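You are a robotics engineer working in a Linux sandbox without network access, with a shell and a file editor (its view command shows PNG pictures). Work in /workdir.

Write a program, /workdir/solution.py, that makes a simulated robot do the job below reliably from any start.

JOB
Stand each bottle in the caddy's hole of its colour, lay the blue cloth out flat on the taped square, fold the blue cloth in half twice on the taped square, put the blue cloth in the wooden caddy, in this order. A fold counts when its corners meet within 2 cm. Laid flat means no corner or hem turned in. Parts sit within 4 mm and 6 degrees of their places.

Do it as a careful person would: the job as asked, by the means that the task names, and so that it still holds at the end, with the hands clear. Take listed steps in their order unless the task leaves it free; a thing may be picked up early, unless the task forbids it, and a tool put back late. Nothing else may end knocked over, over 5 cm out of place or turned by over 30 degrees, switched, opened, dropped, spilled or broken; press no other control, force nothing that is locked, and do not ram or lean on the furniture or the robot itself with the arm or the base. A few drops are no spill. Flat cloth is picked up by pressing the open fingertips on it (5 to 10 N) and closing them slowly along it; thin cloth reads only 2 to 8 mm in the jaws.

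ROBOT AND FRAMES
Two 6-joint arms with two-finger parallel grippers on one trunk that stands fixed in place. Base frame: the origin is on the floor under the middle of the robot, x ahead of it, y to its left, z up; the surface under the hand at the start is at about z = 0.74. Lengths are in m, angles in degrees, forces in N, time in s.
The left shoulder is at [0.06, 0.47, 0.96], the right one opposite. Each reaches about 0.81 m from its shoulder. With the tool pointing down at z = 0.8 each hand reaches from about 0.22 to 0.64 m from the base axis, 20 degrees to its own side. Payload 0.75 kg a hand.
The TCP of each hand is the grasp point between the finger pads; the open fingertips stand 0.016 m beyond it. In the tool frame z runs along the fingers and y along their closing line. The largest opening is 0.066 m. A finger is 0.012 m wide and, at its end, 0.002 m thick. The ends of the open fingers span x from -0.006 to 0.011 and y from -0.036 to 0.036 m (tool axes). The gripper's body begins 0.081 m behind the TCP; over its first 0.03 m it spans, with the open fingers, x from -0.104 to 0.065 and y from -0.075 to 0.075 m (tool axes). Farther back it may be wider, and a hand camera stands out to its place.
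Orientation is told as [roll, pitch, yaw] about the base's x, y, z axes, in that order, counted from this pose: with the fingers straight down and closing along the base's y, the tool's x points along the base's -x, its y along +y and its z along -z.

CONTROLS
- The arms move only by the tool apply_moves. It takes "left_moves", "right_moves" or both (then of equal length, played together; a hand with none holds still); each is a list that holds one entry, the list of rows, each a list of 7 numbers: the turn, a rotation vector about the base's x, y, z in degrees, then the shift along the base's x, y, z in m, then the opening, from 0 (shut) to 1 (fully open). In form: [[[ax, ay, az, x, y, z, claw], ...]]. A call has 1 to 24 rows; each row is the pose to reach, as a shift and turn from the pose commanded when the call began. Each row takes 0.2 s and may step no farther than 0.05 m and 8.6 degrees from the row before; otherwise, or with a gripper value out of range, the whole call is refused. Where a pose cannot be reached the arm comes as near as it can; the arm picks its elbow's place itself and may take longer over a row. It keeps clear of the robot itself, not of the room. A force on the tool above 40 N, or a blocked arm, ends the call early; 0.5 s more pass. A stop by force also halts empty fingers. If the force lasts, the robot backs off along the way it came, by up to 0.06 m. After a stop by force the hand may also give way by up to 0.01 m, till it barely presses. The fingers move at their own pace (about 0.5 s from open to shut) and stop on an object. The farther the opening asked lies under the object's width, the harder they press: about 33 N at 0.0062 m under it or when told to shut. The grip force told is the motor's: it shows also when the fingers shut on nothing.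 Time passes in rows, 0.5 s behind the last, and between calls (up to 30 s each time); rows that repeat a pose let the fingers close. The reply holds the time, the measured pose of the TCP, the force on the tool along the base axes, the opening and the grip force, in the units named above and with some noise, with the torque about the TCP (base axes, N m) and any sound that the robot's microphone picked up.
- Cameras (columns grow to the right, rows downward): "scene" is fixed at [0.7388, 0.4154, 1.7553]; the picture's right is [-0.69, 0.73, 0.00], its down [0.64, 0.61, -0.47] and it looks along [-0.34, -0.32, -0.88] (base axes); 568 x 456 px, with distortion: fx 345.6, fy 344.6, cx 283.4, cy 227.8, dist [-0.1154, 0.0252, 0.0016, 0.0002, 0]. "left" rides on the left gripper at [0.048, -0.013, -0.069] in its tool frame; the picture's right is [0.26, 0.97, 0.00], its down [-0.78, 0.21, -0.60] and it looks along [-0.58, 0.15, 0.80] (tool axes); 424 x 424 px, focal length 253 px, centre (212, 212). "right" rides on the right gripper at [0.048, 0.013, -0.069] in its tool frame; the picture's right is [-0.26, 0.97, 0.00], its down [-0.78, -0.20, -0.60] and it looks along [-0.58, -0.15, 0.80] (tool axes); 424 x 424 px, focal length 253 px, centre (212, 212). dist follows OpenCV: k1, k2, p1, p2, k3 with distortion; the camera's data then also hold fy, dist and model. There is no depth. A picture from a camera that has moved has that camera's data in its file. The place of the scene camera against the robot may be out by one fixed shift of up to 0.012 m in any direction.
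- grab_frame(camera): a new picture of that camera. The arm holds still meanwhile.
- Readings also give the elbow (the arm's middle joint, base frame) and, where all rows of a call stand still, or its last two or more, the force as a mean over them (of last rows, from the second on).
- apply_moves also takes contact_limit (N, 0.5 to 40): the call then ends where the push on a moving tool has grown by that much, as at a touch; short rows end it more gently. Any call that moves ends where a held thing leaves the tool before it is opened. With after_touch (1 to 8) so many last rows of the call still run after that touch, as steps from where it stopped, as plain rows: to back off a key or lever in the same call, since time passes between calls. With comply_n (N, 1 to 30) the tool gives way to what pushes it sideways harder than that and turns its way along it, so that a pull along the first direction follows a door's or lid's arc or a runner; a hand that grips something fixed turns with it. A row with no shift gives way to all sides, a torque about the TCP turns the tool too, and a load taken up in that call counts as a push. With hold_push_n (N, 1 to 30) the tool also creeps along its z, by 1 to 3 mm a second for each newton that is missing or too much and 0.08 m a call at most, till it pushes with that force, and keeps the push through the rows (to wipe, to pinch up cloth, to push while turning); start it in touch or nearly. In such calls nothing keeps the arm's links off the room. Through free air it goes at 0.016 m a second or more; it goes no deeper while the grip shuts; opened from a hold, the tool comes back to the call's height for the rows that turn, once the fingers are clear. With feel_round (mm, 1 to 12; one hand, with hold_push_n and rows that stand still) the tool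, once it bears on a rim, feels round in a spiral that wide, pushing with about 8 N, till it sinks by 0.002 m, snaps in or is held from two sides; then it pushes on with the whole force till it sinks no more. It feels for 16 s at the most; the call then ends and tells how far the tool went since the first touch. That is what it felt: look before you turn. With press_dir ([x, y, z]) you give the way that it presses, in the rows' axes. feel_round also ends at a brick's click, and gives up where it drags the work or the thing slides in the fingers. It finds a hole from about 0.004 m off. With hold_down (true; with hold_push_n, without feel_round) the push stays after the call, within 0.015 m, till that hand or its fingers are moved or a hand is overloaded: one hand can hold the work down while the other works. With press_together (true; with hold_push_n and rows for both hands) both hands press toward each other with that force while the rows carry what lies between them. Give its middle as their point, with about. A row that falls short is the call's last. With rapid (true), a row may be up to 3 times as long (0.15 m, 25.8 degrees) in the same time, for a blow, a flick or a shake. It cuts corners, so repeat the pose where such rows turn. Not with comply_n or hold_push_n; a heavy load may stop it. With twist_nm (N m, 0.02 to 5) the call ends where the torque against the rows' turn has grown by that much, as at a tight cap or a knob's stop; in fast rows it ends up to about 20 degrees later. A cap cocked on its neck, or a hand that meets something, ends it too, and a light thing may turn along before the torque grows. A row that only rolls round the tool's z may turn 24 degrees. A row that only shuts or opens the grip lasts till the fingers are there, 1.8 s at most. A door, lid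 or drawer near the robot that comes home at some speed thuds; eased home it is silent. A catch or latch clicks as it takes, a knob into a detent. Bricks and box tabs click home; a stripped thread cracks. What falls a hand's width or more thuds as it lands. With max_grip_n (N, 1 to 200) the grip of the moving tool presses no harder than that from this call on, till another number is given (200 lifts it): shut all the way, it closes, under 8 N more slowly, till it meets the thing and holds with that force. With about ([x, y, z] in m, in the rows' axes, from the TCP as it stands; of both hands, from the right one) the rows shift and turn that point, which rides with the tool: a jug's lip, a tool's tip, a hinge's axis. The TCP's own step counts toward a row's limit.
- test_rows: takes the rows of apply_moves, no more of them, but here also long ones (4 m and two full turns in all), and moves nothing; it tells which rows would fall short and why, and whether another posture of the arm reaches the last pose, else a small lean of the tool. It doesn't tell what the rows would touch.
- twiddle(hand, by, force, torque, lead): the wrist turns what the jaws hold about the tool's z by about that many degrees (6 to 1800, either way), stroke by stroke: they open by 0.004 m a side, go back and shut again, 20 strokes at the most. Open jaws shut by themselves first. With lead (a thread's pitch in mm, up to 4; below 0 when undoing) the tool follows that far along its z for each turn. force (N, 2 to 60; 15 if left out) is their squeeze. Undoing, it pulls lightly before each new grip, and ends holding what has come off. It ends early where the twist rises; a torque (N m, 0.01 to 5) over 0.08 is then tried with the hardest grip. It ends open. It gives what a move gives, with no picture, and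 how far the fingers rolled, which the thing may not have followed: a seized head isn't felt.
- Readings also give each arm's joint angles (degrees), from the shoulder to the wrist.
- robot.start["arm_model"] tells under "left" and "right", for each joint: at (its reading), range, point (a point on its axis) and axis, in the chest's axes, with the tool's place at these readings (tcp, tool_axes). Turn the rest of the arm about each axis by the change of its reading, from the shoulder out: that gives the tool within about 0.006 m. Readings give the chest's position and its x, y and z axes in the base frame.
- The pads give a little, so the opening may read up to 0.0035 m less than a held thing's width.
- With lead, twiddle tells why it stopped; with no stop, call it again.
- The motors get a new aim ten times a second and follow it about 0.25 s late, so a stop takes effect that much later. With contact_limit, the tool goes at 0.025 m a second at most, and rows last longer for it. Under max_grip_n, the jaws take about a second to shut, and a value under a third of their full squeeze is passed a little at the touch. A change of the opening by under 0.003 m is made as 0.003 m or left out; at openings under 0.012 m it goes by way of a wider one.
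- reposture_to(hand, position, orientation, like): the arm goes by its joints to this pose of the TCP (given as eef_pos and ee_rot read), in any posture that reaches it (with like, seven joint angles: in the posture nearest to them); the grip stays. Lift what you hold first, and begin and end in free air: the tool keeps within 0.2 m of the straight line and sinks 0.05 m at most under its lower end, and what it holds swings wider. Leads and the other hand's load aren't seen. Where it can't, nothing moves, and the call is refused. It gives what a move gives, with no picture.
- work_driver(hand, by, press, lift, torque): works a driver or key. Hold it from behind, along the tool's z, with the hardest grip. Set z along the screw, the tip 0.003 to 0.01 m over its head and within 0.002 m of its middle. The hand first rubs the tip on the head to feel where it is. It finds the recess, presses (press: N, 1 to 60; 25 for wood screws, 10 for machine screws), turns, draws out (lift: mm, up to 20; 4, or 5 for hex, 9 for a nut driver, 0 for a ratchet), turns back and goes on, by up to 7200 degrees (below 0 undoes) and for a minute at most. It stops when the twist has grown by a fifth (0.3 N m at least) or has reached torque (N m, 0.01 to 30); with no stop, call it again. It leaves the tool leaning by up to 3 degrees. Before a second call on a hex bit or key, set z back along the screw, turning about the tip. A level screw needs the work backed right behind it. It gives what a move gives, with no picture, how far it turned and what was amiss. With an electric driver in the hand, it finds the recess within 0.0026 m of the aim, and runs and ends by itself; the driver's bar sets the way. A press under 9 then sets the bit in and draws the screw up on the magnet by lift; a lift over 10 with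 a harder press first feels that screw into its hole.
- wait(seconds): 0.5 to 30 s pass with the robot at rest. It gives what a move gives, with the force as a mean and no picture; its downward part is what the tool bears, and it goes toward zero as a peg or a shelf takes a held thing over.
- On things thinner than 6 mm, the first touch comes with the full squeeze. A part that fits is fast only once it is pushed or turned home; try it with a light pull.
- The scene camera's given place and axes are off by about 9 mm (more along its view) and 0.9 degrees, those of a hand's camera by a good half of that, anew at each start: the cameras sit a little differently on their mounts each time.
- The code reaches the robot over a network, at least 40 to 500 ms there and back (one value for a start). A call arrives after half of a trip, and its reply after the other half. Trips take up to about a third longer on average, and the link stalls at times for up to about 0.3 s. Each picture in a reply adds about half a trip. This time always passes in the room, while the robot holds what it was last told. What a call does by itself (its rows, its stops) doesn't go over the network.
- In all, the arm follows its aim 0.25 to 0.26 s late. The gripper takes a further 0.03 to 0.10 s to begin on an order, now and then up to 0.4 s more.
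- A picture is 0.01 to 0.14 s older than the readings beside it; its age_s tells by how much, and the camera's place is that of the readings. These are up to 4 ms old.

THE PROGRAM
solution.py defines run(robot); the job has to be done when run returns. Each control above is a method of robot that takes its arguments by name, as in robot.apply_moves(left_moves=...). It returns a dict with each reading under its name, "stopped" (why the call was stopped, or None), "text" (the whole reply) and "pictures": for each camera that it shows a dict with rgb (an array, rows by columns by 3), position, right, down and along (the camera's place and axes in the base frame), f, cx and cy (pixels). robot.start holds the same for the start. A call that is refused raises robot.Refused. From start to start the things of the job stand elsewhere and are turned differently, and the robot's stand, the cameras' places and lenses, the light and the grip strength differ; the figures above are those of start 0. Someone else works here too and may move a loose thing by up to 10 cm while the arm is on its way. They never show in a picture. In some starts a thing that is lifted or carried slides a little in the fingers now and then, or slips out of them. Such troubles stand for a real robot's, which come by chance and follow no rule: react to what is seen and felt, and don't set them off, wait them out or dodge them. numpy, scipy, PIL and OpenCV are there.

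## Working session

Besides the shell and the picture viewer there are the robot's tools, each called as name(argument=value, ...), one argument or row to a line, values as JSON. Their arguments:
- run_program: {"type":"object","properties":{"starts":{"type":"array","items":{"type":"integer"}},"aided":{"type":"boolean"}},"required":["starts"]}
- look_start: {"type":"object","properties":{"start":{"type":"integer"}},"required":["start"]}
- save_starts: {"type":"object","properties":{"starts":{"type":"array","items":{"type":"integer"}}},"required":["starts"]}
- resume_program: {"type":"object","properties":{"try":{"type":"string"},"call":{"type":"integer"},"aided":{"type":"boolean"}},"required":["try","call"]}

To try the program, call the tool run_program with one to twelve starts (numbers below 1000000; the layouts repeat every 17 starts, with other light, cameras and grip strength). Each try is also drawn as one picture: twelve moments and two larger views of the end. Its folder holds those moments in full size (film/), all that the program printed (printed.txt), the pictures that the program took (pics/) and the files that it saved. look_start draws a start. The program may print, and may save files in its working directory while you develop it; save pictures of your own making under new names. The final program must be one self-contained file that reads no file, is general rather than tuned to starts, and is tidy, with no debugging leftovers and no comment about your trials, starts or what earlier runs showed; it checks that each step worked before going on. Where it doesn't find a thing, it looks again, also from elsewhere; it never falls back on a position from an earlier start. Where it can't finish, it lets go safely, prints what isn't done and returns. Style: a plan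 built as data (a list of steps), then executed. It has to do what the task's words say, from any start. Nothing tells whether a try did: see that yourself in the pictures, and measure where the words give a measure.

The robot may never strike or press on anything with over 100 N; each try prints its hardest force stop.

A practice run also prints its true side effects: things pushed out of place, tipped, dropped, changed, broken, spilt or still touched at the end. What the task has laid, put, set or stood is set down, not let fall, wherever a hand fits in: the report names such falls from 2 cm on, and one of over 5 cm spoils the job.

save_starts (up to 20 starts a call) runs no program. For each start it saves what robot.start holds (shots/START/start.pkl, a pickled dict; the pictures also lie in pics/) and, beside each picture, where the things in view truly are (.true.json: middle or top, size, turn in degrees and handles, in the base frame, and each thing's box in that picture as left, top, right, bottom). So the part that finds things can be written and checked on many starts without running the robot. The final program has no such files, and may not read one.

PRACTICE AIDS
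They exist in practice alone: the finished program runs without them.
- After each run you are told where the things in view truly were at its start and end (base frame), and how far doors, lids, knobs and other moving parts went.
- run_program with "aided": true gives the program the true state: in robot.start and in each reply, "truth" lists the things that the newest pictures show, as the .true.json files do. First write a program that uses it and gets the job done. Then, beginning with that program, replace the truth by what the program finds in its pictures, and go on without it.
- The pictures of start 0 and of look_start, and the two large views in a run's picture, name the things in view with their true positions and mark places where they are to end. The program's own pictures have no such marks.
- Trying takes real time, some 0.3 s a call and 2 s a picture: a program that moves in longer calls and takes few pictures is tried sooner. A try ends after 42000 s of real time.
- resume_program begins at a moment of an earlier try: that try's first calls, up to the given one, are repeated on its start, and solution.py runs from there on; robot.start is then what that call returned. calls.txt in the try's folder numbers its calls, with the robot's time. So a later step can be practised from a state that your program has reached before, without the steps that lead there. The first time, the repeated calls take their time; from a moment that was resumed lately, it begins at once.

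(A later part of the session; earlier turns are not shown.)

```bash
cd /workdir/dev; cat m6_plan.py r1.py r3.py r5.py r6.py r7.py rq.py q.sh o.sh devlog.py
```

```text
# ---------------------------------------------------------------- the plan

class Step(NamedTuple):
    """One part of the job. act is repeated till is_done sees its result; set_free tidies up after a mishap."""

    name: str
    is_done: Callable
    act: Callable
    set_free: Callable
    tries: int
    # Whether the step can only begin on what the one before it has left.
    builds_on_last: bool = False


def make_plan(rig):
    bottles = Bottles(rig)
    cloth = Cloth(rig, bottles)
    return [
        Step("find the taped square", rig.has_bearings, rig.get_bearings, rig.rest, 3),
        Step("stand each bottle in its hole", bottles.all_stand, bottles.stand_next, bottles.set_free, 20),
        Step("lay the cloth flat on the square", cloth.is_flat, cloth.flatten, cloth.set_free, TUNE.get("rounds", 40)),
        Step("fold the cloth in half", cloth.is_halved, cloth.fold_once, cloth.set_free, 8, True),
        Step("fold the cloth in half again", cloth.is_quartered, cloth.fold_twice, cloth.set_free, 8, True),
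        Step("put the cloth in the caddy", cloth.is_stowed, cloth.stow, cloth.set_free, 6, True),
        Step("take the hands clear", rig.is_resting, rig.rest, rig.rest, 2),
    ]


def execute(plan, mishaps):
    """Works through the plan, going back where an earlier result is lost; gives the steps left undone."""
    index, tries = 0, [0] * len(plan)
    while index < len(plan):
        step = plan[index]
        try:
            if step.is_done():
                say("DONE", step.name); SPY.save()  #dev
                index += 1
                continue
            if step.builds_on_last and not plan[index - 1].is_done():
                index -= 1
                continue
            if tries[index] < step.tries and not TUNE.get("late", bool)():
                step.act()
        except mishaps as mishap:
            print(f"{step.name}: {mishap}")
            say("MISHAP", step.name, mishap)  #dev
            for _ in range(3):
                with suppress(*mishaps):
                    step.set_free()
                    break
        tries[index] += 1
        if tries[index] > step.tries:
            break
    return plan[index:]


def run(robot):
    rig, mishaps = Rig(robot), (Trouble, robot.Refused)
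    undone = execute(make_plan(rig), mishaps)
    if undone:
        with suppress(*mishaps):
            rig.rest()
    print("Not done: " + "; ".join(step.name for step in undone) if undone else "All steps are done.")
def ridge(self, hand, place, way, width, senses=(1, -1), layers=1, leans=(0, 8, 16, 24, 32, -8, -16)):
    out = []
    for sense, lean in product(senses, leans):
        p = Pinch(self.arms[hand], place, way, width / 2, sense, lean, layers)
        p.opening, p.R = width, tool(p.yaw, lean)
        if self.is_clear(p.shape) and all(p.arm.reaches(at(p.place, h), p.R) for h in (0, 0.04)):
            out.append(p)
    return out

def tilted(R, way, degrees):
    return exp_rot(np.cross(UP, [*way, 0]) * np.radians(degrees)) @ R

def lay_down(self, pinches, way, end, length, floor=0.0, tilt=28, drag=0.03, via=None, gap=0.014, taut=0.004):
    """end: where the middle of the grips ends"""
    rig, hands = self.rig, [p.hand for p in pinches]
    middle = np.mean([p.grip for p in pinches], 0)
    across = along(heading(way) + 90)
    turn = heading(way) - heading(sum(p.outward for p in pinches))
    def station(place, height, share):
        return {p.hand: to(at(place + ((p.grip - middle) @ along(heading(p.outward) + 90)) * (1 + (taut / 0.24)) * across, floor + height), tilted(tool(p.yaw + turn, p.lean), way, tilt * share)) for p in pinches}
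    start = end - (length + drag) * way
    high = length + 0.02
    rig.move(leg(0.02, **station(middle, 0.6 * length, 0)), leg(0.02, **station(middle, high, 0)), *(via or []), leg(0.02, **station(start, high, 0)), leg(rows=3, **station(start, high, 0)))
    rig.look("scene", "hang"); rig.look(hands[0], "hangr"); say("   hang", cloth_mm(), spread_of())
    self.check_holds(hands)
    rig.move(leg(0.012, **station(start + 0.25 * (end - start), 0.85 * length, 0.2)), leg(0.015, **station(start + 0.75 * (end - start), 0.3 * length, 0.8)), leg(0.01, **station(end, 0.006 + LAYER * pinches[0].layers, 1)), free=False)
    rig.look(hands[0], "set"); say("   set", cloth_mm(), spread_of())
    out = unit(np.r_[way * np.sin(np.radians(tilt)), np.cos(np.radians(tilt))])
    P = {h: self.arms[h].aim[0] + gap / 2 * np.sin(np.radians(tilt)) * UP for h in hands}
    rig.move(leg(rows=2, **{h: to(P[h], claw=gap / JAW) for h in hands}), leg(**{h: to() for h in hands}), leg(0.01, **{h: to(P[h] + 0.03 * out + 0.01 * np.r_[way, 0]) for h in hands}), leg(0.03, **{h: to(P[h] + 0.04 * out + 0.07 * UP, claw=1.0) for h in hands}), free=False)
    [rig.look(h, "off") for h in hands]; say("   off", cloth_mm(), spread_of())

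def fold1(self, width=0.034, inset=0.02, end=(-0.13, 0.015)):
    o = self.outline(); nr, fr, fl, nl = o.box
    way, across = unit(nr + nl - fr - fl), unit(nl + fl - nr - fr)
    pl = [p for p in ridge(self, "left", (nl + fl) / 2 - inset * across, way, width, [-1], leans=(16,))][0]
    pr = [p for p in ridge(self, "right", (nr + fr) / 2 + inset * across, way, width, [1], leans=(16,))][0]
    say("FOLD 1", pl.yaw, pr.yaw, pl.place, pr.place)
    self.rig.move(leg(**{p.hand: to(at(p.place, HOVER), p.R, 1.0) for p in (pl, pr)}), leg(left=to(), right=to()))
    [self.rig.look(h, "hover") for h in HANDS]
    self.take(pl, pr, look=False)
    say("   up", cloth_mm())
    lay_down(self, [pl, pr], -AHEAD, np.array(end), o.sides[0] / 2 - width / 2)

def fold2(self, width=0.04, share=0.5):
    o = self.outline(); nr, fr, fl, nl = o.box
    way = unit(nr + fr - nl - fl)
    p = easiest(ridge(self, "right", (nr + nl) / 2 * (1 - share) + (fr + fl) / 2 * share, way, width, [-1], 2))
    say("FOLD 2", p.yaw, p.lean, p.place)
    self.rig.move(leg(right=to(at(p.place, HOVER), p.R, 1.0), left=resting("left")), leg(right=to()))
    self.rig.look("right", "hover")
    self.take(p, look=False)
    say("   up", cloth_mm())
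    lay_down(self, [p], np.array([0, -1.0]), np.array([0.0, -0.06]), o.sides[1] / 2 - width / 2)

def sweep(self, hand, edge, outward, bite, sense, lean, thick=0.0028, margin=0.007, most=14, follow=1.0):
    rig, arm = self.rig, self.arms[hand]
    p = Pinch(arm, edge, outward, bite, sense, lean, 2)
    p.opening = bite + margin
    def R(opening):
        return tilted(tool(p.yaw, lean), outward, min(most, np.degrees(np.arctan2(thick, opening))))
    p.R = R(p.opening)
    rig.move(leg(**{hand: to(at(p.place, HOVER), p.R, 1.0)}), leg(**{hand: to()}))
    self.aim_anew(p)
    goal = lambda h: {hand: to(at(p.place, thick / 2 + h), p.R, p.opening / JAW)}
    rig.move(leg(0.03, **goal(0.025)), leg(0.01, **goal(0.012)))
    rig.settle([hand], 0.002)
    rig.move(leg(0.006, **goal(0.0)), free=False)
    push = rig.press([hand], PRESS)[hand]
    p.start = arm.pose()[0][:2]
    rig.look(hand, "down"); show(rig, "down", hand)
    legs = [leg(**{hand: to(at(p.place - follow * outward * (p.opening - w) / 2, thick / 2), R(w), w / JAW, push)}) for w in np.linspace(p.opening, 0, 8)[1:]]
    for legs in (legs, legs[-1:], legs[-1:]):
        with suppress(Stopped):
            rig.move(*legs, leg(rows=2, **{hand: to(press=push)}), free=False, max_grip_n=200)
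            break
    p.grip = arm.pose()[0][:2]
    say("   shut", hand, "off", np.round((p.start - p.place) * 1000, 1), "slid out", round((p.grip - p.start) @ outward * 1000, 1), "F", arm.force, arm.opening)
    rig.look(hand, "shut"); say("   shut", cloth_mm())
    rig.move(leg(0.012, rows=2, **{hand: to(at(p.grip - 0.005 * outward, 0.03), tool(p.yaw, lean))}))
    rig.look(hand, "up"); report_hold(p)
    return p

def fold2e(self, bite=0.026, share=0.55, lean=24, hand="left", tilt=0, short=0.004, **more):
    rig = self.rig
    o = self.outline(); nr, fr, fl, nl = o.box
    edge, target = nl + share * (fl - nl), nr + share * (fr - nr)
    outward = unit(edge - target)
    say("FOLD 2", edge, target)
    other = OTHER[hand]
    rig.move(leg(**{other: resting(other)}))
    p = sweep(self, hand, edge, outward, bite, 1, lean, **more)
    end = target + outward * (bite - short)
    rise = dist(p.grip, end) / 2
    st = lambda s, h, t=0: leg(0.02, **{hand: to(at(p.grip + s * (end - p.grip), h), tilted(tool(p.yaw, lean), -outward, t))})
    rig.move(st(0.2, 0.55 * rise), st(0.5, 0.88 * rise), st(0.75, 0.62 * rise, tilt / 2))
    rig.look(hand, "arc"); say("   arc", cloth_mm())
    rig.move(st(0.94, 0.035, tilt), st(0.96, 0.028, tilt))
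    if hand == "left":
        rig.move(leg(right=to(at([0.1, -0.25], 0.28), tool(90))), leg(right=to(at([0.12, -0.14], 0.2), tool(165))), leg(right=to()))
        rig.look("right", "watch")
    rig.look(hand, "near"); say("   near", cloth_mm())
    rig.settle([hand], 0.003, 0.003)
    rig.move(leg(0.008, **{hand: to(at(end, 0.012))}), free=False)
    rig.look(hand, "set"); show(rig, "set", hand); say("   set", cloth_mm(), spread_of())
    if hand == "left": rig.look("right", "watch")
    self.release([hand], -outward, 0.0, 0.03)
    rig.look(hand, "off"); say("   off", cloth_mm(), spread_of())
    if hand == "left":
        rig.look("right", "watch")
        rig.move(leg(right=to(at([0.1, -0.25], 0.28), tool(90))))
def ridge_take(self, pinches, force=7.0, lift=0.028):
    rig, hands = self.rig, [p.hand for p in pinches]
    goal = lambda h: {p.hand: to(at(p.place, 0.0014 + h), p.R, p.opening / JAW) for p in pinches}
    rig.move(leg(0.03, **goal(0.02)), leg(0.01, **goal(0.007)))
    rig.settle(hands, 0.0015)
    rig.move(leg(**goal(0.0)), free=False)
    push = rig.press(hands, force)
    for p in pinches:
        p.start = p.arm.pose()[0][:2]
    for rows in (6, 2, 1):
        with suppress(Stopped):
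            rig.move(leg(rows=rows, **{h: to(claw=0.0, press=push[h]) for h in hands}), leg(rows=2, **{h: to(press=push[h]) for h in hands}), free=False, max_grip_n=200)
            break
    for p in pinches:
        p.grip = p.arm.pose()[0][:2]
        say("   shut", p.hand, "off", np.round((p.start - p.place) * 1000, 1), "slid", np.round((p.grip - p.start) * 1000, 1), "F", p.arm.force, p.arm.opening)
    if lift:
        rig.move(leg(0.012, rows=2, **{p.hand: to(at(p.grip, lift)) for p in pinches}))
    for p in pinches:
        rig.look(p.hand, "up"); report_hold(p)

def fold1n(self, width=0.038, inset=0.02, theta=30, centre=(-0.03, 0.03), sign=1, tilt=20, run=0.19, gap=0.014):
    rig = self.rig
    o = self.outline(); nr, fr, fl, nl = o.box
    ahead, across = unit(fr + fl - nr - nl), unit(nl + fl - nr - fr)
    pl = ridge(self, "left", (nl + fl) / 2 - inset * across, ahead, width, [1], leans=(16,))[0]
    pr = ridge(self, "right", (nr + fr) / 2 + inset * across, ahead, width, [-1], leans=(16,))[0]
    say("FOLD 1", pl.yaw, pr.yaw, pl.place, pr.place)
    rig.move(leg(**{p.hand: to(at(p.place, HOVER), p.R, 1.0) for p in (pl, pr)}), leg(left=to(), right=to()))
    [rig.look(h, "hover") for h in HANDS]
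    ridge_take(self, [pl, pr])
    L = (o.sides[0] - width) / 2
    middle, span = (pl.grip + pr.grip) / 2, dist(pl.grip, pr.grip) + 0.004
    way = sign * along(-theta)
    def station(place, height, share=0.0, yaw=-theta):
        return {h: to(at(place + SIDE[h] * span / 2 * along(yaw + 90), height), tilted(tool(yaw - 90 * SIDE[h], 16), way, tilt * share)) for h in HANDS}
    end = np.array(centre) + way * (o.sides[0] / 4 - width / 2 + 0.004)
    start = end - run * way
    skew = heading(ahead)
    rig.move(leg(0.025, **station(middle, 0.6 * L, 0, skew)), leg(0.025, **station(middle, L + 0.03, 0, skew)), leg(0.025, **station(start, L + 0.025)), leg(rows=3, **station(start, L + 0.014)))
    rig.look("scene", "hang"); rig.look("left", "hangr"); say("   hang", cloth_mm(), spread_of()); show(rig, "hang")
    self.check_holds(HANDS)
    rig.move(leg(0.02, **station(end - (run - 0.09) * way, L - 0.016)), leg(0.015, **station(end - 0.05 * way, 0.68 * L, 0.3)), leg(0.018, **station(end - 0.018 * way, 0.3 * L, 0.8)), leg(0.012, **station(end, 0.008, 1)), free=False)
    rig.look("left", "set"); say("   set", cloth_mm(), spread_of()); show(rig, "set")
    P = {h: self.arms[h].aim[0] + 0.002 * UP for h in HANDS}
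    out = {h: -self.arms[h].pose()[1][:, 2] for h in HANDS}
    rig.move(leg(rows=2, **{h: to(P[h], claw=gap / JAW) for h in HANDS}), leg(left=to(), right=to()), leg(0.012, **{h: to(P[h] + 0.035 * out[h]) for h in HANDS}), leg(0.03, **{h: to(P[h] + 0.04 * out[h] + 0.07 * UP, claw=1.0) for h in HANDS}), free=False)
    [rig.look(h, "off") for h in HANDS]; say("   off", cloth_mm(), spread_of())

def loop_take(self, hand, edge, outward, sense, lean, bite=0.038, margin=0.008, thick=0.0021, force=7.0, rows=8, floor=0.0014):
    rig, arm = self.rig, self.arms[hand]
    p = Pinch(arm, edge, outward, bite, sense, lean, 2)
    p.opening = bite + margin
    R = lambda w: tilted(tool(p.yaw, lean), outward, np.degrees(np.arctan2(thick, max(w, 0.016))))
    p.R = R(p.opening)
    rig.move(leg(**{hand: to(at(p.place, HOVER), p.R, 1.0), OTHER[hand]: resting(OTHER[hand])}), leg(**{hand: to()}))
    self.aim_anew(p)
    goal = lambda h: {hand: to(at(p.place, floor + h), p.R, p.opening / JAW)}
    rig.move(leg(0.03, **goal(0.025)), leg(0.01, **goal(0.012)))
    rig.settle([hand], 0.002)
    rig.move(leg(0.006, **goal(0.0)), free=False)
    push = rig.press([hand], force)[hand]
    p.start = arm.pose()[0][:2]
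    rig.look(hand, "down"); say("   down", np.round((p.start - p.place) * 1000, 1), arm.force, cloth_mm())
    legs = [leg(**{hand: to(at(p.place - outward * (p.opening - w) / 2, floor), R(w), w / JAW, push)}) for w in np.linspace(p.opening, 0, rows + 1)[1:]]
    for legs in (legs, legs[-1:], legs[-1:]):
        with suppress(Stopped):
            rig.move(*legs, leg(rows=2, **{hand: to(press=push)}), free=False, max_grip_n=200)
            break
    p.grip = arm.pose()[0][:2]
    rig.look(hand, "shut"); say("   shut slid out", round((p.grip - p.start) @ outward * 1000, 1), "F", arm.force, arm.opening, cloth_mm())
    rig.move(leg(0.012, rows=2, **{hand: to(at(p.grip - 0.005 * outward, 0.03), tool(p.yaw, lean))}))
    rig.look(hand, "up"); report_hold(p)
    return p

def long_box(o):
    """near-right hem corner, near-right spine end, far-left spine end, far-left hem corner (spine toward far right)"""
    box = o.box
    k = int(np.argmin([b @ unit([1, 0.6]) + 0.3 * abs(b[1]) for b in box]))
    a = unit(max((box[1] - box[0], box[3] - box[0]), key=np.linalg.norm)); a = a * np.sign(a[1])
    b = along(heading(a) - 90); c = box.mean(0)
    return c, a, b, np.sort(o.sides)

def fold2n(self, share=0.5, lean=16, tilt=0, short=0.004, wipe=0.045, wipe_h=0.007, wipe_press=0.0, watch=True, **more):
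    rig, hand = self.rig, "left"
    o = self.outline(); c, a, b, (w, l) = long_box(o)
    edge, target = (c + s * a * l / 2 + (0.5 - share) * w * b for s in (1, -1))
    say("FOLD 2", edge, target, heading(a), w, l)
< truncated lines 263-371 >
...th suppress(Stopped):
                rig.move(leg(rows=rows, **goal(height, w)), leg(**{h: to()}), free=False, max_grip_n=200)
                break
        if steps: rig.look(h, "closing")
    p.grip = p.arm.pose()[0][:2]
    rig.move(leg(0.012, rows=2, **{h: to(at(p.grip, lift))}))
    rig.look(h, "up"); report_hold(p)

def fold2u(self, pre=(), w1=0.062, d1=0.035, w2=0.04, d2=0.014, leans=(32, -28), lift1=0.03, force=7.0, h2=0.005, end=(-0.06, 0.0), sign=-1, steps=0, lay=True, **more):
    rig = self.rig
    o = self.outline(); c, a, b, (w, l) = long_box(o)
    say("   halved", along_mm(a, b, c))
    pl = plain_ridge(self, "left", c - b * (w / 2 - d1), heading(b), leans[0], w1, 2)
    pr = plain_ridge(self, "right", c + b * (w / 2 - d2), heading(b) + 180 * (leans[1] > 0), leans[1], w2, 2)
    say("   clearance", cdist(pl.shape, pr.shape).min())
    rig.move(leg(left=to(at(pl.place - 0.04 * b, HOVER), pl.R, 1.0), right=to(at(pr.place + 0.05 * b, HOVER), pr.R, 1.0)), leg(left=to(), right=to()))
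    [rig.look(h, "hover") for h in HANDS]
    for d, width in pre:
        p = plain_ridge(self, "left", c - b * (w / 2 - d), heading(b), 24, width, 2)
        ridge_take(self, [p], force, lift=0.02)
        rig.move(leg(0.012, left=to(at(p.grip, 0.008))), leg(rows=2, left=to(claw=0.022 / JAW)), leg(left=to()), leg(0.02, left=to(at(p.grip, 0.05))), leg(left=to(at(pl.place, 0.05), pl.R, w1 / JAW)))
        rig.look("right", "watch"); say("   pre", along_mm(a, b, c))
    ridge_take(self, [pl], force, lift=lift1)
    rig.look("right", "watch"); say("   first", along_mm(a, b, c))
    if h2 is None:
        ridge_take(self, [pr], force, lift=lift1)
    else:
        air_take(self, pr, h2, lift1, steps)
    say("   second", along_mm(a, b, c))
    if lay:
        lay_pair(self, [pl, pr], (l - w2) / 2, sign * AHEAD, np.array(end), floor=0.011, **more)
        self.outline(); say(spread_of())

def fold2s(self, w1=0.04, d1=0.02, w2=0.04, d2=0.022, leans=(30, -22), force=7.0, end=(-0.06, 0.0), sign=-1, lay=True, **more):
    rig = self.rig
    o = self.outline(); c, a, b, (w, l) = long_box(o)
    say("   halved", along_mm(a, b, c))
    pl = plain_ridge(self, "left", c - b * (w / 2 - d1), heading(b), leans[0], w1, 2)
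    pr = plain_ridge(self, "right", c + b * (w / 2 - d2), heading(b) + 180 * (leans[1] > 0), leans[1], w2, 2)
    say("   clearance", cdist(pl.shape, pr.shape).min())
    rig.move(leg(left=to(at(pl.place - 0.02 * b, HOVER), pl.R, 1.0), right=to(at(pr.place + 0.03 * b, HOVER), pr.R, 1.0)), leg(left=to(), right=to()))
    [rig.look(h, "hover") for h in HANDS]
    ridge_take(self, [pl, pr], force, lift=0.02)
    say("   second", along_mm(a, b, c))
    if lay:
        lay_pair(self, [pl, pr], (l - w2) / 2, sign * AHEAD, np.array(end), floor=0.011, **more)
        self.outline(); say(spread_of())
def shift_both(self, d, dz=0.0, step=0.015):
    self.rig.move(leg(step, **{h: to(self.arms[h].aim[0] + np.r_[d, dz]) for h in HANDS}), free=False)
    self.rig.look("scene", "drag"); say("   drag", cloth_mm(), spread_of()); show(self.rig, "drag")

def holding(rig):
    for a in rig.arms.values():
        a.claw = 0.0

def closeup(self, hand, place, yaw, tag="close", lean=35, back=0.035, h=0.022):
    p = at(np.array(place) - back * along(yaw), h)
    self.rig.move(leg(**{hand: to(p + 0.06 * UP, tool(yaw, lean), 1.0)}), leg(0.02, **{hand: to(p)}), leg(**{hand: to()}))
    self.rig.look(hand, tag)
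    self.rig.move(leg(**{hand: to(p + 0.06 * UP)}))

def dab(self, hand, place, yaw, lean=10, claw=0.05, force=7):
    rig = self.rig
    rig.move(leg(**{hand: to(at(place, 0.06), tool(yaw, lean), claw)}), leg(0.02, **{hand: to(at(place, 0.02))}))
    rig.settle([hand], 0.002)
    rig.move(leg(0.006, **{hand: to(at(place, 0.002))}), free=False)
    rig.press([hand], force); rig.look(hand, "dab"); say("   pressed", cloth_mm())
    rig.move(leg(0.02, **{hand: to(at(place, 0.05), claw=1.0)})); rig.look(hand, "dabbed"); say("   dabbed", cloth_mm())

def probe(rig, hand, p, R):
    arm = rig.arms[hand]
    q = arm.solve(np.array(p), R)[0]
    P, Rr = arm.forward(q)[:2]; p0, R0 = arm.told
    r = rig.robot.robot.test_rows(**{hand + "_moves": [[[*np.degrees(log_rot(Rr @ R0.T)).tolist(), *(P - p0).tolist(), 0.0]]]})
    return r["text"]
def draw_in(self, pinches, L, end, line_end=90, y0=0.0, tilt=25, gap=0.014, taut=0.004, floor=0.008, back=-0.243):
    rig = self.rig
    pl, pr = pinches
    middle, span, was = (pl.grip + pr.grip) / 2, dist(pl.grip, pr.grip) + taut, heading(pl.grip - pr.grip)
    def station(place, height, tilt=tilt, line=90, step=0.025):
        return leg(step, **{p.hand: to(at(place + SIDE[p.hand] * span / 2 * along(line), height), tilted(tool(p.yaw + line - was, p.lean), along(line - 90), tilt)) for p in pinches})
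    start, high = np.array([back, y0]), max(0.14, L + 0.03)
    rig.move(station(middle, 0.6 * L, 0, was), station(middle, high, 0, was),
             *[station(middle + s * (start - middle), high, tilt * s, was + s * (90 - was)) for s in (0.25, 0.5, 0.75, 1)], station(start, high - 0.002), station(start, high - 0.004))
    rig.look("scene", "hang"); say("   hang", cloth_mm(), spread_of()); show(rig, "hang")
    self.check_holds(HANDS)
    rig.move(station([-0.24, y0], 0.105, step=0.015), station([-0.222, y0], 0.072, step=0.015), free=False)
    rig.look("scene", "low"); say("   low", cloth_mm(), spread_of())
    on = np.array([-0.21 + L - 0.008, y0])
    rig.move(station([-0.19, y0], 0.045, step=0.015), station([-0.16, y0], 0.026, step=0.015), station(on, 0.02, step=0.015), free=False)
    rig.look("scene", "on"); say("   on", cloth_mm(), spread_of())
    rig.move(*[station(on + s * (end - on), 0.02, line=90 + s * (line_end - 90), step=0.018) for s in (0.25, 0.5, 0.75, 0.94)], station(end, floor, line=line_end, step=0.008), free=False)
    rig.look("scene", "set"); say("   set", cloth_mm(), spread_of()); show(rig, "set")
    P = {h: self.arms[h].aim[0] + 0.002 * UP for h in HANDS}
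    out = {h: -self.arms[h].pose()[1][:, 2] for h in HANDS}
    rig.move(leg(rows=2, **{h: to(P[h], claw=gap / JAW) for h in HANDS}), leg(left=to(), right=to()), leg(0.012, **{h: to(P[h] + 0.035 * out[h]) for h in HANDS}), leg(0.03, **{h: to(P[h] + 0.05 * out[h] + 0.05 * UP, claw=1.0) for h in HANDS}), free=False)
    rig.look("left", "off"); say("   off", cloth_mm(), spread_of())

def fold1e(self, width=0.038, inset=0.02, theta=38, centre=(-0.032, -0.012), leans=(16, 16), **more):
    rig = self.rig
    o = self.outline(); nr, fr, fl, nl = o.box
    across = unit(nl + fl - nr - fr)
    pl = plain_ridge(self, "left", (nl + fl) / 2 - inset * across, heading(-across), leans[0], width)
    pr = plain_ridge(self, "right", (nr + fr) / 2 + inset * across, heading(across), leans[1], width)
    rig.move(leg(**{p.hand: to(at(p.place, HOVER), p.R, 1.0) for p in (pl, pr)}), leg(left=to(), right=to()))
    [rig.look(h, "hover") for h in HANDS]
    ridge_take(self, [pl, pr])
    draw_in(self, [pl, pr], (o.sides[0] - width) / 2, np.array(centre) + along(-theta) * (o.sides[0] / 4 - width / 2 + 0.004), 90 - theta, -0.025, **more)

def fold2w(self, w1=0.04, d1=0.022, w2=0.04, d2=0.02, leans=(30, -22), force=7.0, end=(0.0, 0.0), **more):
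    rig = self.rig
    o = self.outline(); c, a, b, (w, l) = long_box(o)
    say("   halved", along_mm(a, b, c))
    pl = plain_ridge(self, "left", c - b * (w / 2 - d1), heading(b), leans[0], w1, 2)
    pr = plain_ridge(self, "right", c + b * (w / 2 - d2), heading(b), leans[1], w2, 2)
    rig.move(leg(left=to(at(pl.place - 0.02 * b, HOVER), pl.R, 1.0), right=to(at(pr.place + 0.02 * b, HOVER), pr.R, 1.0)), leg(left=to(), right=to()))
    [rig.look(h, "hover") for h in HANDS]
    ridge_take(self, [pl, pr], force, lift=0.02)
    say("   second", along_mm(a, b, c))
    draw_in(self, [pl, pr], (l - w2) / 2, np.array(end), floor=0.011, **more)
@harness
def run(robot):
    import glob
    for f in sorted(glob.glob(f"/workdir/tmp/queue/s{START}_*.py")):
        try:
            os.rename(f, "job.py")
        except OSError:
            continue
        break
    code = open("job.py").read()
    say("JOB", time.strftime("%H:%M:%S"), code.strip().replace("\n", " ; "))
    exec(code, globals(), dict(robot=robot))
#!/bin/bash
# q.sh START FOLDER CALL 'code' : queue a job
f=/workdir/tmp/queue/s$1_$(date +%s%N).py
printf 'rig, bottles, cloth = resumed(robot, "%s", %s)\n%s\n' "$2" "$3" "$4" > $f
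#!/bin/bash
# o.sh folder [grep -v pattern]
grep -v "${2:-settle\|press}" /workdir/runs/$1/out.txt | sed -e 's/ t=[0-9.]*//; s/, /,/g; s/array//g; s/  */ /g; s/the commanded pose is now the measured one//; s/(the readings are from after the stop)//; s/lay the cloth flat on the square//' | grep -v "\['stop" | cut -c1-220
# ---------------------------------------------------------------- development harness (not in the final program)
import os, pickle, re, time, traceback
np.set_printoptions(suppress=True, linewidth=200, precision=4)
START = int((re.findall(r"start(\d+)", os.getcwd()) or [0])[-1])
OUT = open("out.txt", "w") if "runs" in os.getcwd() else None
SPY = None

def say(*a):
    print(f"[{SPY.n} t={SPY.t}]" if SPY else "", *a, file=OUT, flush=True)

class Spy:
    def __init__(self, robot):
        global SPY
        SPY = self
        self.robot, self.start, self.Refused = robot, robot.start, robot.Refused
        self.n, self.t, self.truth, self.log, self.calls, self.tag = 0, 0, robot.start.get("truth"), [], [], ""
        self.last, self.origin, self.known, self.rig = robot.start, np.array([0.432, 0, 0]), {}, None
        self.note(robot.start)
    def note(self, r):
        if "left_eef_pos" in r: self.last, self.t = r, r["t"]
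        for x in r.get("truth") or []:
            self.known[x["name"] + (" top" if "top" in x else "")] = x
            if x["name"] == "taped square": self.origin = np.array([*x["top"][:2], 0])
    def __getattr__(self, name):
        def call(**k):
            r = getattr(self.robot, name)(**k)
            self.n += 1
            self.note(r)
            self.calls.append((name, k, {a: b for a, b in r.items() if a != "pictures"}))
            if r.get("stopped"): say("STOPPED", r["stopped"])
            extra = [l for l in r.get("text", "").split("\n") if name != "grab_frame" and l and not l.startswith(("t:", "left_", "right_", "chest", "left joints", "right joints"))]
            if extra: say("   ", extra)
            return r
        return call
    def cloth(self):
        c = self.known.get("blue cloth")
        return None if c is None else np.array(c["own_corners"]) - self.origin
    def save(self):
        pickle.dump(self.log, open("log.pkl", "wb"))
        pickle.dump(dict(start=self.start, calls=self.calls), open("calls.pkl", "wb"))

_look = Rig.look
def logged_look(self, camera, tag=""):
    view = _look(self, camera)
    if SPY:
        SPY.rig = self
        state = {k: v for k, v in view.__dict__.items() if k in ("p", "R", "focal", "centre", "lens", "tool")}
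        SPY.log.append(dict(n=SPY.n, t=SPY.t, cam=camera, tag=tag or SPY.tag, jpg=cv2.imencode(".png", view.rgb)[1], view=state, clear=np.packbits(view.clear > 0.5),
                            truth=dict(SPY.known), origin=SPY.origin, hands={h: (*a.pose(), a.opening) for h, a in self.arms.items()},
                            cal=(self.calibration.errors, self.calibration.evidence, self.calibration.information.astype(np.float64), self.calibration.rough_stand)))
    return view
Rig.look = logged_look

def show(rig, tag, *hands):
    for h in hands or HANDS:
        a = rig.arms[h]; p, R = a.pose()
        say(tag, h, "p", p, "miss mm", np.round((p - a.aim[0]) * 1000, 1), "deg", round(turn_between(R, a.aim[1]), 1), "F", a.force, "op", a.opening)

def truth_of(colour, place):
    x = SPY.known.get(colour + " squeeze bottle")
    return None if x is None or place is None else (np.round((place - (np.array(x["centre"]) - SPY.origin)[:2]) * 1000, 1).tolist(), round(x["centre"][2] - 0.794, 4), x["tilt"])

def report_bottles(b):
    c = SPY.known.get("wooden caddy")
    say("BOTTLES caddy", np.round(b.caddy.middle, 4), round(b.caddy.yaw, 1), "".join(k[0] for k in b.caddy.colours), "true", c and np.array(c["centre"]) - SPY.origin - [0.0825, 0, 0], "stood", {k: truth_of(k, b.caddy.hole(k)) for k in b.stood}, "loose", {k: truth_of(k, p) for k, p in b.loose.items()})

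def cloth_mm():
    C = SPY.cloth()
    return None if C is None else np.round((C - at([0, 0])) * 1000).astype(int).tolist()

def report_cloth(o):
    SPY.log[-1]["tag"], SPY.log[-2]["tag"] = "surveyr", "surveyl"
    say("SURVEY open", SPY.known.get("blue cloth", {}).get("lies_open"), cloth_mm(), "area", round(o.area / 0.265 ** 2, 2), o.found and [np.round(np.array(x) * k).astype(int).tolist() for x, k in zip((o.sides, o.skew, o.gaps), (1000, 1, 1000))])

def report_hold(pinch):
    C = SPY.cloth()
    say("   hold", pinch.hand, "op", round(pinch.arm.opening * 1000, 1), "corners at", None if C is None else np.round(np.linalg.norm(C - pinch.arm.pose()[0], axis=1) * 1000).astype(int).tolist())

def harness(body):
    def run(robot):
        spy = Spy(robot)
        t = time.time()
        try:
            body(spy)
        except Exception:
            say(traceback.format_exc()); print("EXCEPTION")
        finally:
            say("real seconds", round(time.time() - t)); spy.save()
    return run

def resumed(robot, folder, call):
    """A rig and its parts as they were at that call of an earlier try."""
    old = pickle.load(open(f"/workdir/runs/{folder}/calls.pkl", "rb"))
    log = [e for e in pickle.load(open(f"/workdir/runs/{folder}/log.pkl", "rb")) if e["n"] <= call]
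    robot.start = old["start"]
    robot.known, robot.origin = dict(log[-1]["truth"]), log[-1]["origin"]
    rig = Rig(robot)
    cache = f"/workdir/tmp/cal_{folder}.pkl"
    cal = log[-1].get("cal") or (pickle.load(open(cache, "rb")) if os.path.exists(cache) else None)
    c = rig.calibration
    rig.square_found = True
    if cal:
        c.errors, c.evidence, c.information, c.rough_stand = cal
    else:
        c.rough_stand = np.r_[-robot.origin[:2], 0]
        for hand, arm in rig.arms.items():
            rig.calibrate_mount(arm, View(old["start"]["pictures"][hand]))
    reply = robot.wait(seconds=0.5)
    for arm in rig.arms.values():
        arm.read(reply); arm.resume(); arm.claw = min(1.0, arm.opening / JAW)
        if cal: arm.mount_known, arm.calibrations = True, 3
    if not cal:
        rig.get_bearings()
        pickle.dump((c.errors, c.evidence, c.information, c.rough_stand), open(cache, "wb"))
    bottles = Bottles(rig)
    bottles.caddy = Caddy((np.array(robot.known["wooden caddy"]["centre"]) - robot.origin)[:2] - [0.0825, 0], 0.0, ["black", "teal", "violet", "white"])
    bottles.stood = set(COLOURS)
    return rig, bottles, Cloth(rig, bottles)

def spread_of(C=None):
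    C = SPY.cloth() if C is None else C
    D = cdist(C, C) * 1000
    return np.round(D[np.triu_indices(4, 1)]).astype(int).tolist()
```

```bash
cd /workdir/dev; sed -n 1,75p r5.py; cat m4_bottles.py
```

```text
def threestep(self, w1=0.056, d1=0.02, w2=0.056, d2=0.108, w3=0.034, d3=0.064, open1=0.016, spine=-1, hand="right", **more):
    rig = self.rig
    o = self.outline(); c, a, b, (w, l) = long_box(o)
    b = b * spine
    line = lambda d: c + b * (w / 2 - d)
    p = easiest(ridge(self, hand, line(d1), a, w1, layers=2))
    say("THREESTEP", p.yaw, p.lean, p.place)
    rig.move(leg(**{hand: to(at(p.place, HOVER), p.R, 1.0), OTHER[hand]: to(at([0.06, 0.2], 0.22), tool(-120), 1.0)}), leg(**{hand: to()}))
    rig.look(hand, "hover")
    for d, width in ((d2, w2), (d3, w3)):
        ridge_take(self, [p], lift=0.02)
        rig.move(leg(rows=1, **{hand: to(at(p.grip, 0.005))}), leg(rows=2, **{hand: to(claw=open1 / JAW)}), leg(**{hand: to()}), leg(0.02, **{hand: to(at(p.grip, 0.06))}))
        rig.look(OTHER[hand], "watch"); say("   let go", cloth_mm())
        p = easiest(ridge(self, hand, line(d), a, width, [p.sense], layers=2))
        rig.move(leg(**{hand: to(at(p.place, 0.06), p.R, width / JAW)}))
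    ridge_take(self, [p])
    rig.look(OTHER[hand], "watch"); say("   third", cloth_mm())
    hang_and_lay(self, p, l / 2 - 0.026, -a, c - 0.06 * a, **more)

def lay_pair(self, pinches, L, way, end, tilt=20, run=0.19, gap=0.014, taut=0.004, floor=0.008, watch=True):
    rig = self.rig
    pl, pr = pinches
    middle, span, was = (pl.grip + pr.grip) / 2, dist(pl.grip, pr.grip) + taut, heading(pl.grip - pr.grip)
    line = 90 + wrap(heading(way), 180)
    def station(place, height, share=0.0, line=line):
        return {p.hand: to(at(place + SIDE[p.hand] * span / 2 * along(line), height), tilted(tool(p.yaw + line - was, p.lean), way, tilt * share)) for p in pinches}
    start = end - run * way
    rig.move(leg(0.025, **station(middle, 0.6 * L, 0, was)), leg(0.025, **station(middle, L + 0.03, 0, was)),
             *[leg(0.025, **station(middle + s * (start - middle), L + 0.028, 0, was + s * (line - was))) for s in (0.25, 0.5, 0.75, 1)], leg(rows=3, **station(start, L + 0.014)))
    rig.look("scene", "hang"); say("   hang", cloth_mm(), spread_of()); show(rig, "hang")
    self.check_holds(HANDS)
    rig.move(leg(0.02, **station(end - (run - 0.09) * way, L - 0.016)), leg(0.015, **station(end - 0.05 * way, 0.68 * L, 0.3)), leg(0.018, **station(end - 0.018 * way, 0.3 * L, 0.8)), leg(0.012, **station(end, floor, 1)), free=False)
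    rig.look("scene", "set"); say("   set", cloth_mm(), spread_of()); show(rig, "set")
    P = {h: self.arms[h].aim[0] + 0.002 * UP for h in HANDS}
    out = {h: -self.arms[h].pose()[1][:, 2] for h in HANDS}
    rig.move(leg(rows=2, **{h: to(P[h], claw=gap / JAW) for h in HANDS}), leg(left=to(), right=to()), leg(0.012, **{h: to(P[h] + 0.035 * out[h]) for h in HANDS}), leg(0.03, **{h: to(P[h] + 0.06 * out[h] + 0.05 * UP, claw=1.0) for h in HANDS}), free=False)
    rig.look("left", "off"); say("   off", cloth_mm(), spread_of())

def plain_ridge(self, hand, place, yaw, lean, width, layers=1):
    p = Pinch(self.arms[hand], place, along(yaw + 90), width / 2, 1, lean, layers)
    p.opening, p.R = width, tool(yaw, lean)
    say("   ridge", hand, np.round(p.place, 3), round(yaw), lean, "reach", p.arm.reaches(at(p.place), p.R), "low", round(np.sort(p.shape[:, 2])[16] - TABLE, 3))
    return p

def fold1t(self, width=0.038, inset=0.02, theta=60, centre=(-0.015, 0.02), leans=(0, 24), **more):
    rig = self.rig
    o = self.outline(); nr, fr, fl, nl = o.box
    across = unit(nl + fl - nr - fr)
    pl = plain_ridge(self, "left", (nl + fl) / 2 - inset * across, heading(-across), leans[0], width)
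    pr = plain_ridge(self, "right", (nr + fr) / 2 + inset * across, heading(across), leans[1], width)
    rig.move(leg(**{p.hand: to(at(p.place, HOVER), p.R, 1.0) for p in (pl, pr)}), leg(left=to(), right=to()))
    [rig.look(h, "hover") for h in HANDS]
    ridge_take(self, [pl, pr])
    way = -along(-theta)
    lay_pair(self, [pl, pr], (o.sides[0] - width) / 2, way, np.array(centre) + way * (o.sides[0] / 4 - width / 2 + 0.004), **more)

def fold2t(self, w1=0.05, d1=0.018, w2=0.05, d2=0.02, leans=(32, -24), lift1=0.012, end=(-0.06, 0.0), sign=-1, **more):
    rig = self.rig
    o = self.outline(); c, a, b, (w, l) = long_box(o)
    pl = plain_ridge(self, "left", c - b * (w / 2 - d1), heading(b), leans[0], w1, 2)
    pr = plain_ridge(self, "right", c + b * (w / 2 - d2), heading(b) + 180 * (leans[1] > 0), leans[1], w2, 2)
    say("   clearance", cdist(pl.shape, pr.shape).min())
    rig.move(leg(left=to(at(pl.place - 0.04 * b, HOVER), pl.R, 1.0), right=to(at(pr.place + 0.05 * b, HOVER), pr.R, 1.0)), leg(left=to(), right=to()))
    [rig.look(h, "hover") for h in HANDS]
    ridge_take(self, [pl], lift=lift1)
    rig.look("right", "watch"); say("   first", cloth_mm())
    ridge_take(self, [pr], lift=lift1)
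    rig.look("scene", "both"); say("   second", cloth_mm()); show(rig, "both")
    lay_pair(self, [pl, pr], (l - w2) / 2, sign * AHEAD, np.array(end), **more)

def along_mm(a, b, c):
    C = SPY.cloth()[:, :2] - c
    return np.round(np.c_[C @ a, C @ b] * 1000).astype(int).tolist()

def air_take(self, p, height, lift, steps=0):
# ---------------------------------------------------------------- handling the bottles

GRIP_HEIGHT, OVER_BOTTLES, CARRY = 0.046, 0.14, RIM + 0.014
BOTTLE_GRIP, WIDE_OF_BOTTLE = 12.0, 0.054
BOTTLE_BALLS = np.array([(0.018, 0.018), (0.038, 0.018), (0.058, 0.018), (0.08, 0.012), (0.103, 0.007)])
# Where the right hand goes to look over its side of the table: place, height and heading.
LOOKOUTS = (((-0.14, -0.32), 0.31, 25), ((-0.12, -0.52), 0.28, 60), ((-0.1, -0.2), 0.28, -30),
            ((0.0, -0.42), 0.3, 0), ((-0.1, -0.62), 0.3, 0), ((-0.05, -0.05), 0.3, 60))


class Bottles:
    """The bottles and the caddy as last seen, and the right hand's work on them."""

    def __init__(self, rig):
        self.rig, self.arm = rig, rig.arms["right"]
        self.caddy, self.loose, self.stood, self.doubted = None, {}, set(), {}
        # The bottle in the hand: its colour, and its foot and axis in the hand's frame.
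        self.colour, self.hold = None, None

    def places(self, but=None):
        places = {**self.loose, **{colour: self.caddy.hole(colour) for colour in self.stood}}
        return np.array([place for colour, place in places.items() if colour != but]).reshape(-1, 2)

    def clearance(self, points, but=None):
        """How far points in space stay from the bottles."""
        return min((float((cdist(points, at(place) + BOTTLE_BALLS[:, :1] * UP) - BOTTLE_BALLS[:, 1]).min())
                    for place in self.places(but)), default=1.0)

    def all_stand(self):
        """Looks from more and more places till the caddy and every bottle are found; gives whether all are in it."""
        views = []
        for place, height, yaw in LOOKOUTS:
            self.rig.move(leg(right=to(at(place, height), tool(yaw), 1.0)), leg(right=to()))
            views.append(self.rig.look("right"))
            if len(views) > 1 and self.understand(views):
                return not self.loose
        raise Trouble("the caddy or a bottle is not to be seen")

    def understand(self, views):
        caddy = find_caddy(views, (-0.02, -0.36), 0.25)
        if caddy is None:
            say("no caddy")  #dev
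            return False
        self.caddy = caddy
        self.stood = {colour for colour in COLOURS if stands_in_hole(views, caddy, colour)}
        self.loose = find_bottles(views, (-0.04, -0.38), 0.32, set(COLOURS) - self.stood, caddy)
        report_bottles(self)  #dev
        return len(self.stood) + len(self.loose) == len(COLOURS)

    def best_yaw(self, place, floor, colour, liked):
        """The heading with which hand and camera keep best clear of the other bottles."""
        def merit(yaw):
            p, R = at(place, floor + GRIP_HEIGHT), tool(yaw)
            sight = np.linspace(p + R @ (self.arm.mount[0] - TIP), at(place - 0.025 * along(yaw), RIM), 6)
            room = self.clearance(np.vstack([hand_shape(p, R, WIDE_OF_BOTTLE), sight]), colour)
            return min(room, 0.016) - 2e-5 * abs(yaw - liked)

        return max(self.arm.facing(place) + np.arange(-150, 151, 10), key=merit)

    def close_in(self, colour):
        """Goes over a bottle and makes sure that it has not been moved meanwhile."""
        place = self.loose[colour]
        yaw = self.best_yaw(place, 0.0, colour, self.arm.facing(place) + 40)
        self.rig.move(leg(right=to(at(place, OVER_BOTTLES), tool(yaw), 1.0)), leg(right=to()))
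        foot, _, score = bottle_near(self.rig.look("right"), place, self.places(colour))
        say("close", colour, round(yaw), np.round((foot[:2] - place) * 1000, 1), round(score, 2), "true", truth_of(colour, foot[:2]))  #dev
        if score > 0.3 and dist(foot[:2], place) < 0.007:
            self.loose[colour] = (place + foot[:2]) / 2
        elif colour not in self.doubted or dist(self.doubted[colour], place) > 0.005:
            self.doubted[colour] = place
            raise Trouble(f"the {colour} bottle may have been moved")

    def holds(self):
        return self.hold is not None and abs(self.arm.opening - 2 * BOTTLE_RADIUS) < 0.005

    def held_pose(self, pose=None):
        """The foot and the axis of the held bottle."""
        p, R = pose or self.arm.pose()
        return p + R @ self.hold[0], R @ self.hold[1]

    def look_at_hold(self):
        """Sees how the bottle now sits in the fingers; gives the picture."""
        if not self.holds():
            raise Trouble("the bottle is not in the hand")
        view = self.rig.look("right")
        p, R = view.tool
        fits = [fit_bottle([view], *self.held_pose(view.tool), R.T * [[slide], [0.001], [slide]], R.T[:2] * [[tilt], [0.02]])
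                for slide, tilt in ((0.0025, 0.04), (0.007, 0.14))]
        foot, axis, score = fits[int(fits[1][2] > fits[0][2] + 0.05)]
        say("  hold", np.round((foot - self.held_pose(view.tool)[0]) * 1000, 1), np.round(np.degrees(axis[:2]), 1), [round(f[2], 2) for f in fits], "foot", np.round((foot - at([0, 0])) * 1000, 1), "true", truth_of(self.colour, foot[:2]))  #dev
        if score > 0.35:
            self.hold = (foot - p) @ R, axis @ R
        return view

    def grasp(self, colour):
        """Takes hold of a standing bottle and lifts it off the table."""
        place = self.loose[colour]
        self.rig.move(leg(0.02, right=to(at(place, OVER_BOTTLES - 0.015), claw=WIDE_OF_BOTTLE / JAW)),
                      leg(0.025, right=to(at(place, GRIP_HEIGHT))))
        self.rig.settle(["right"])
        self.rig.move(leg(right=to(claw=0.0)), leg(rows=4, right=to()), max_grip_n=BOTTLE_GRIP)
        p, R = self.arm.pose()
        self.colour, self.hold = colour, ((at(place) - p) @ R * [1, 0, 1], unit(UP @ R * [1, 0, 1]))
        if self.holds():
            self.rig.move(leg(0.008, right=to(self.arm.aim[0] + 0.024 * UP)))
        self.look_at_hold()

    def let_go(self):
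        self.hold, p = None, self.arm.aim[0]
        self.rig.move(leg(rows=2, right=to(claw=WIDE_OF_BOTTLE / JAW)), leg(rows=2, right=to()),
                      leg(0.03, right=to(at(p, max(OVER_BOTTLES, p[2] - TABLE)))))

    def carrying(self, place, height, yaw):
        """The hand's goal that has the held bottle upright with its foot that high over a place."""
        foot, axis = self.hold
        R = tool(yaw) @ exp_rot(np.cross(axis, -UP))
        return to(at(place, height) - R @ foot, R)

    def way(self, start, end):
        """Places to pass on a low way that keeps clear of the other bottles, or None."""
        others = self.places(self.colour)

        def cost(via):
            track = np.vstack([np.linspace(start, via, 20), np.linspace(via, end, 20)])
            room = cdist(track, others).min() if len(others) else 1.0
            return dist(start, via) + dist(via, end) + 30 * max(0.0, 0.054 - room), room

        vias = [via for via in grid((start + end) / 2, 0.2, 0.02) if via[0] > -SQUARE_HALF[0] - 0.015]
        via = min(vias, key=cost)
        return [via, end] if cost(via)[1] > 2 * BOTTLE_RADIUS + 0.008 else None

    def carry(self, end, yaw):
        """Carries the held bottle as low as the way allows."""
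        start, first_yaw = self.held_pose()[0][:2], self.arm.yaw_of(*self.arm.aim)
        way = self.way(start, end)
        height, way = (CARRY, way) if way else (BOTTLE_HEIGHT + 0.02, [end])
        shares = np.cumsum(np.linalg.norm(np.diff([start, *way], axis=0), axis=1) + 1e-6)
        yaws = first_yaw + (yaw - first_yaw) * shares / shares[-1]
        self.rig.move(leg(0.012, right=self.carrying(start, height, first_yaw)), leg(right=to()),
                      *(leg(0.018, right=self.carrying(place, height, y)) for place, y in zip(way, yaws)),
                      leg(right=to()), leg(0.01, rows=2, right=self.carrying(end, RIM + 0.007, yaw)))

    def insert(self, hole, yaw):
        """Brings the held bottle right over the hole under it, and lowers it to the hole's floor."""
        rig = self.rig
        for attempt in range(10):
            view = self.look_at_hold()
            found, score = climb(lambda near: ring_score([view], near, 0.001, 0.4), hole, (0.002, 0.0006, 0.0002))
            if score < 0.22:
                raise Trouble("the hole is not under the bottle")
            hole, miss = found, self.held_pose(view.tool)[0] - at(found, RIM + 0.005)
            say("  ring", round(float(score), 2), "miss", np.round(miss * 1000, 1))  #dev
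            if np.hypot(*miss[:2]) < 0.0011 + 0.0002 * attempt and miss[2] > -0.005:
                rig.move(leg(0.004, right=to(self.arm.aim[0] - (0.013 + miss[2]) * UP)), free=False)
                show(rig, "entered", "right")  #dev
                if self.held_pose()[0][2] < TABLE + RIM - 0.004:
                    rig.move(leg(0.007, right=to(self.arm.aim[0] - (RIM - 0.008 - CADDY_FLOOR) * UP)), free=False)
                    self.look_at_hold()
                    if self.held_pose()[0][2] < TABLE + CADDY_FLOOR + 0.007:
                        return
                rig.move(leg(0.008, right=self.carrying(hole, RIM + 0.005, yaw)))
            rig.come_anew(right=self.carrying(hole, RIM + 0.005, yaw))
        raise Trouble(f"the {self.colour} bottle does not go into its hole")

    def stand_next(self):
        colour = max(self.loose, key=lambda name: self.caddy.hole(name)[1])
        self.close_in(colour)
        self.grasp(colour)
        hole = self.caddy.hole(colour)
        yaw = self.best_yaw(hole, CADDY_FLOOR, colour, 90)
        self.carry(hole, yaw)
        self.insert(hole, yaw)
        self.let_go()

    def set_free(self):
        """Stands a held bottle back where it was taken, and lifts the open hand clear."""
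        if self.holds():
            place = self.loose[self.colour]
            yaw = self.best_yaw(place, 0.0, self.colour, self.arm.facing(place) + 40)
            self.carry(place, yaw)
            self.look_at_hold()
            self.rig.move(leg(0.008, right=self.carrying(place, -0.001, yaw)), free=False)
        self.let_go()
```

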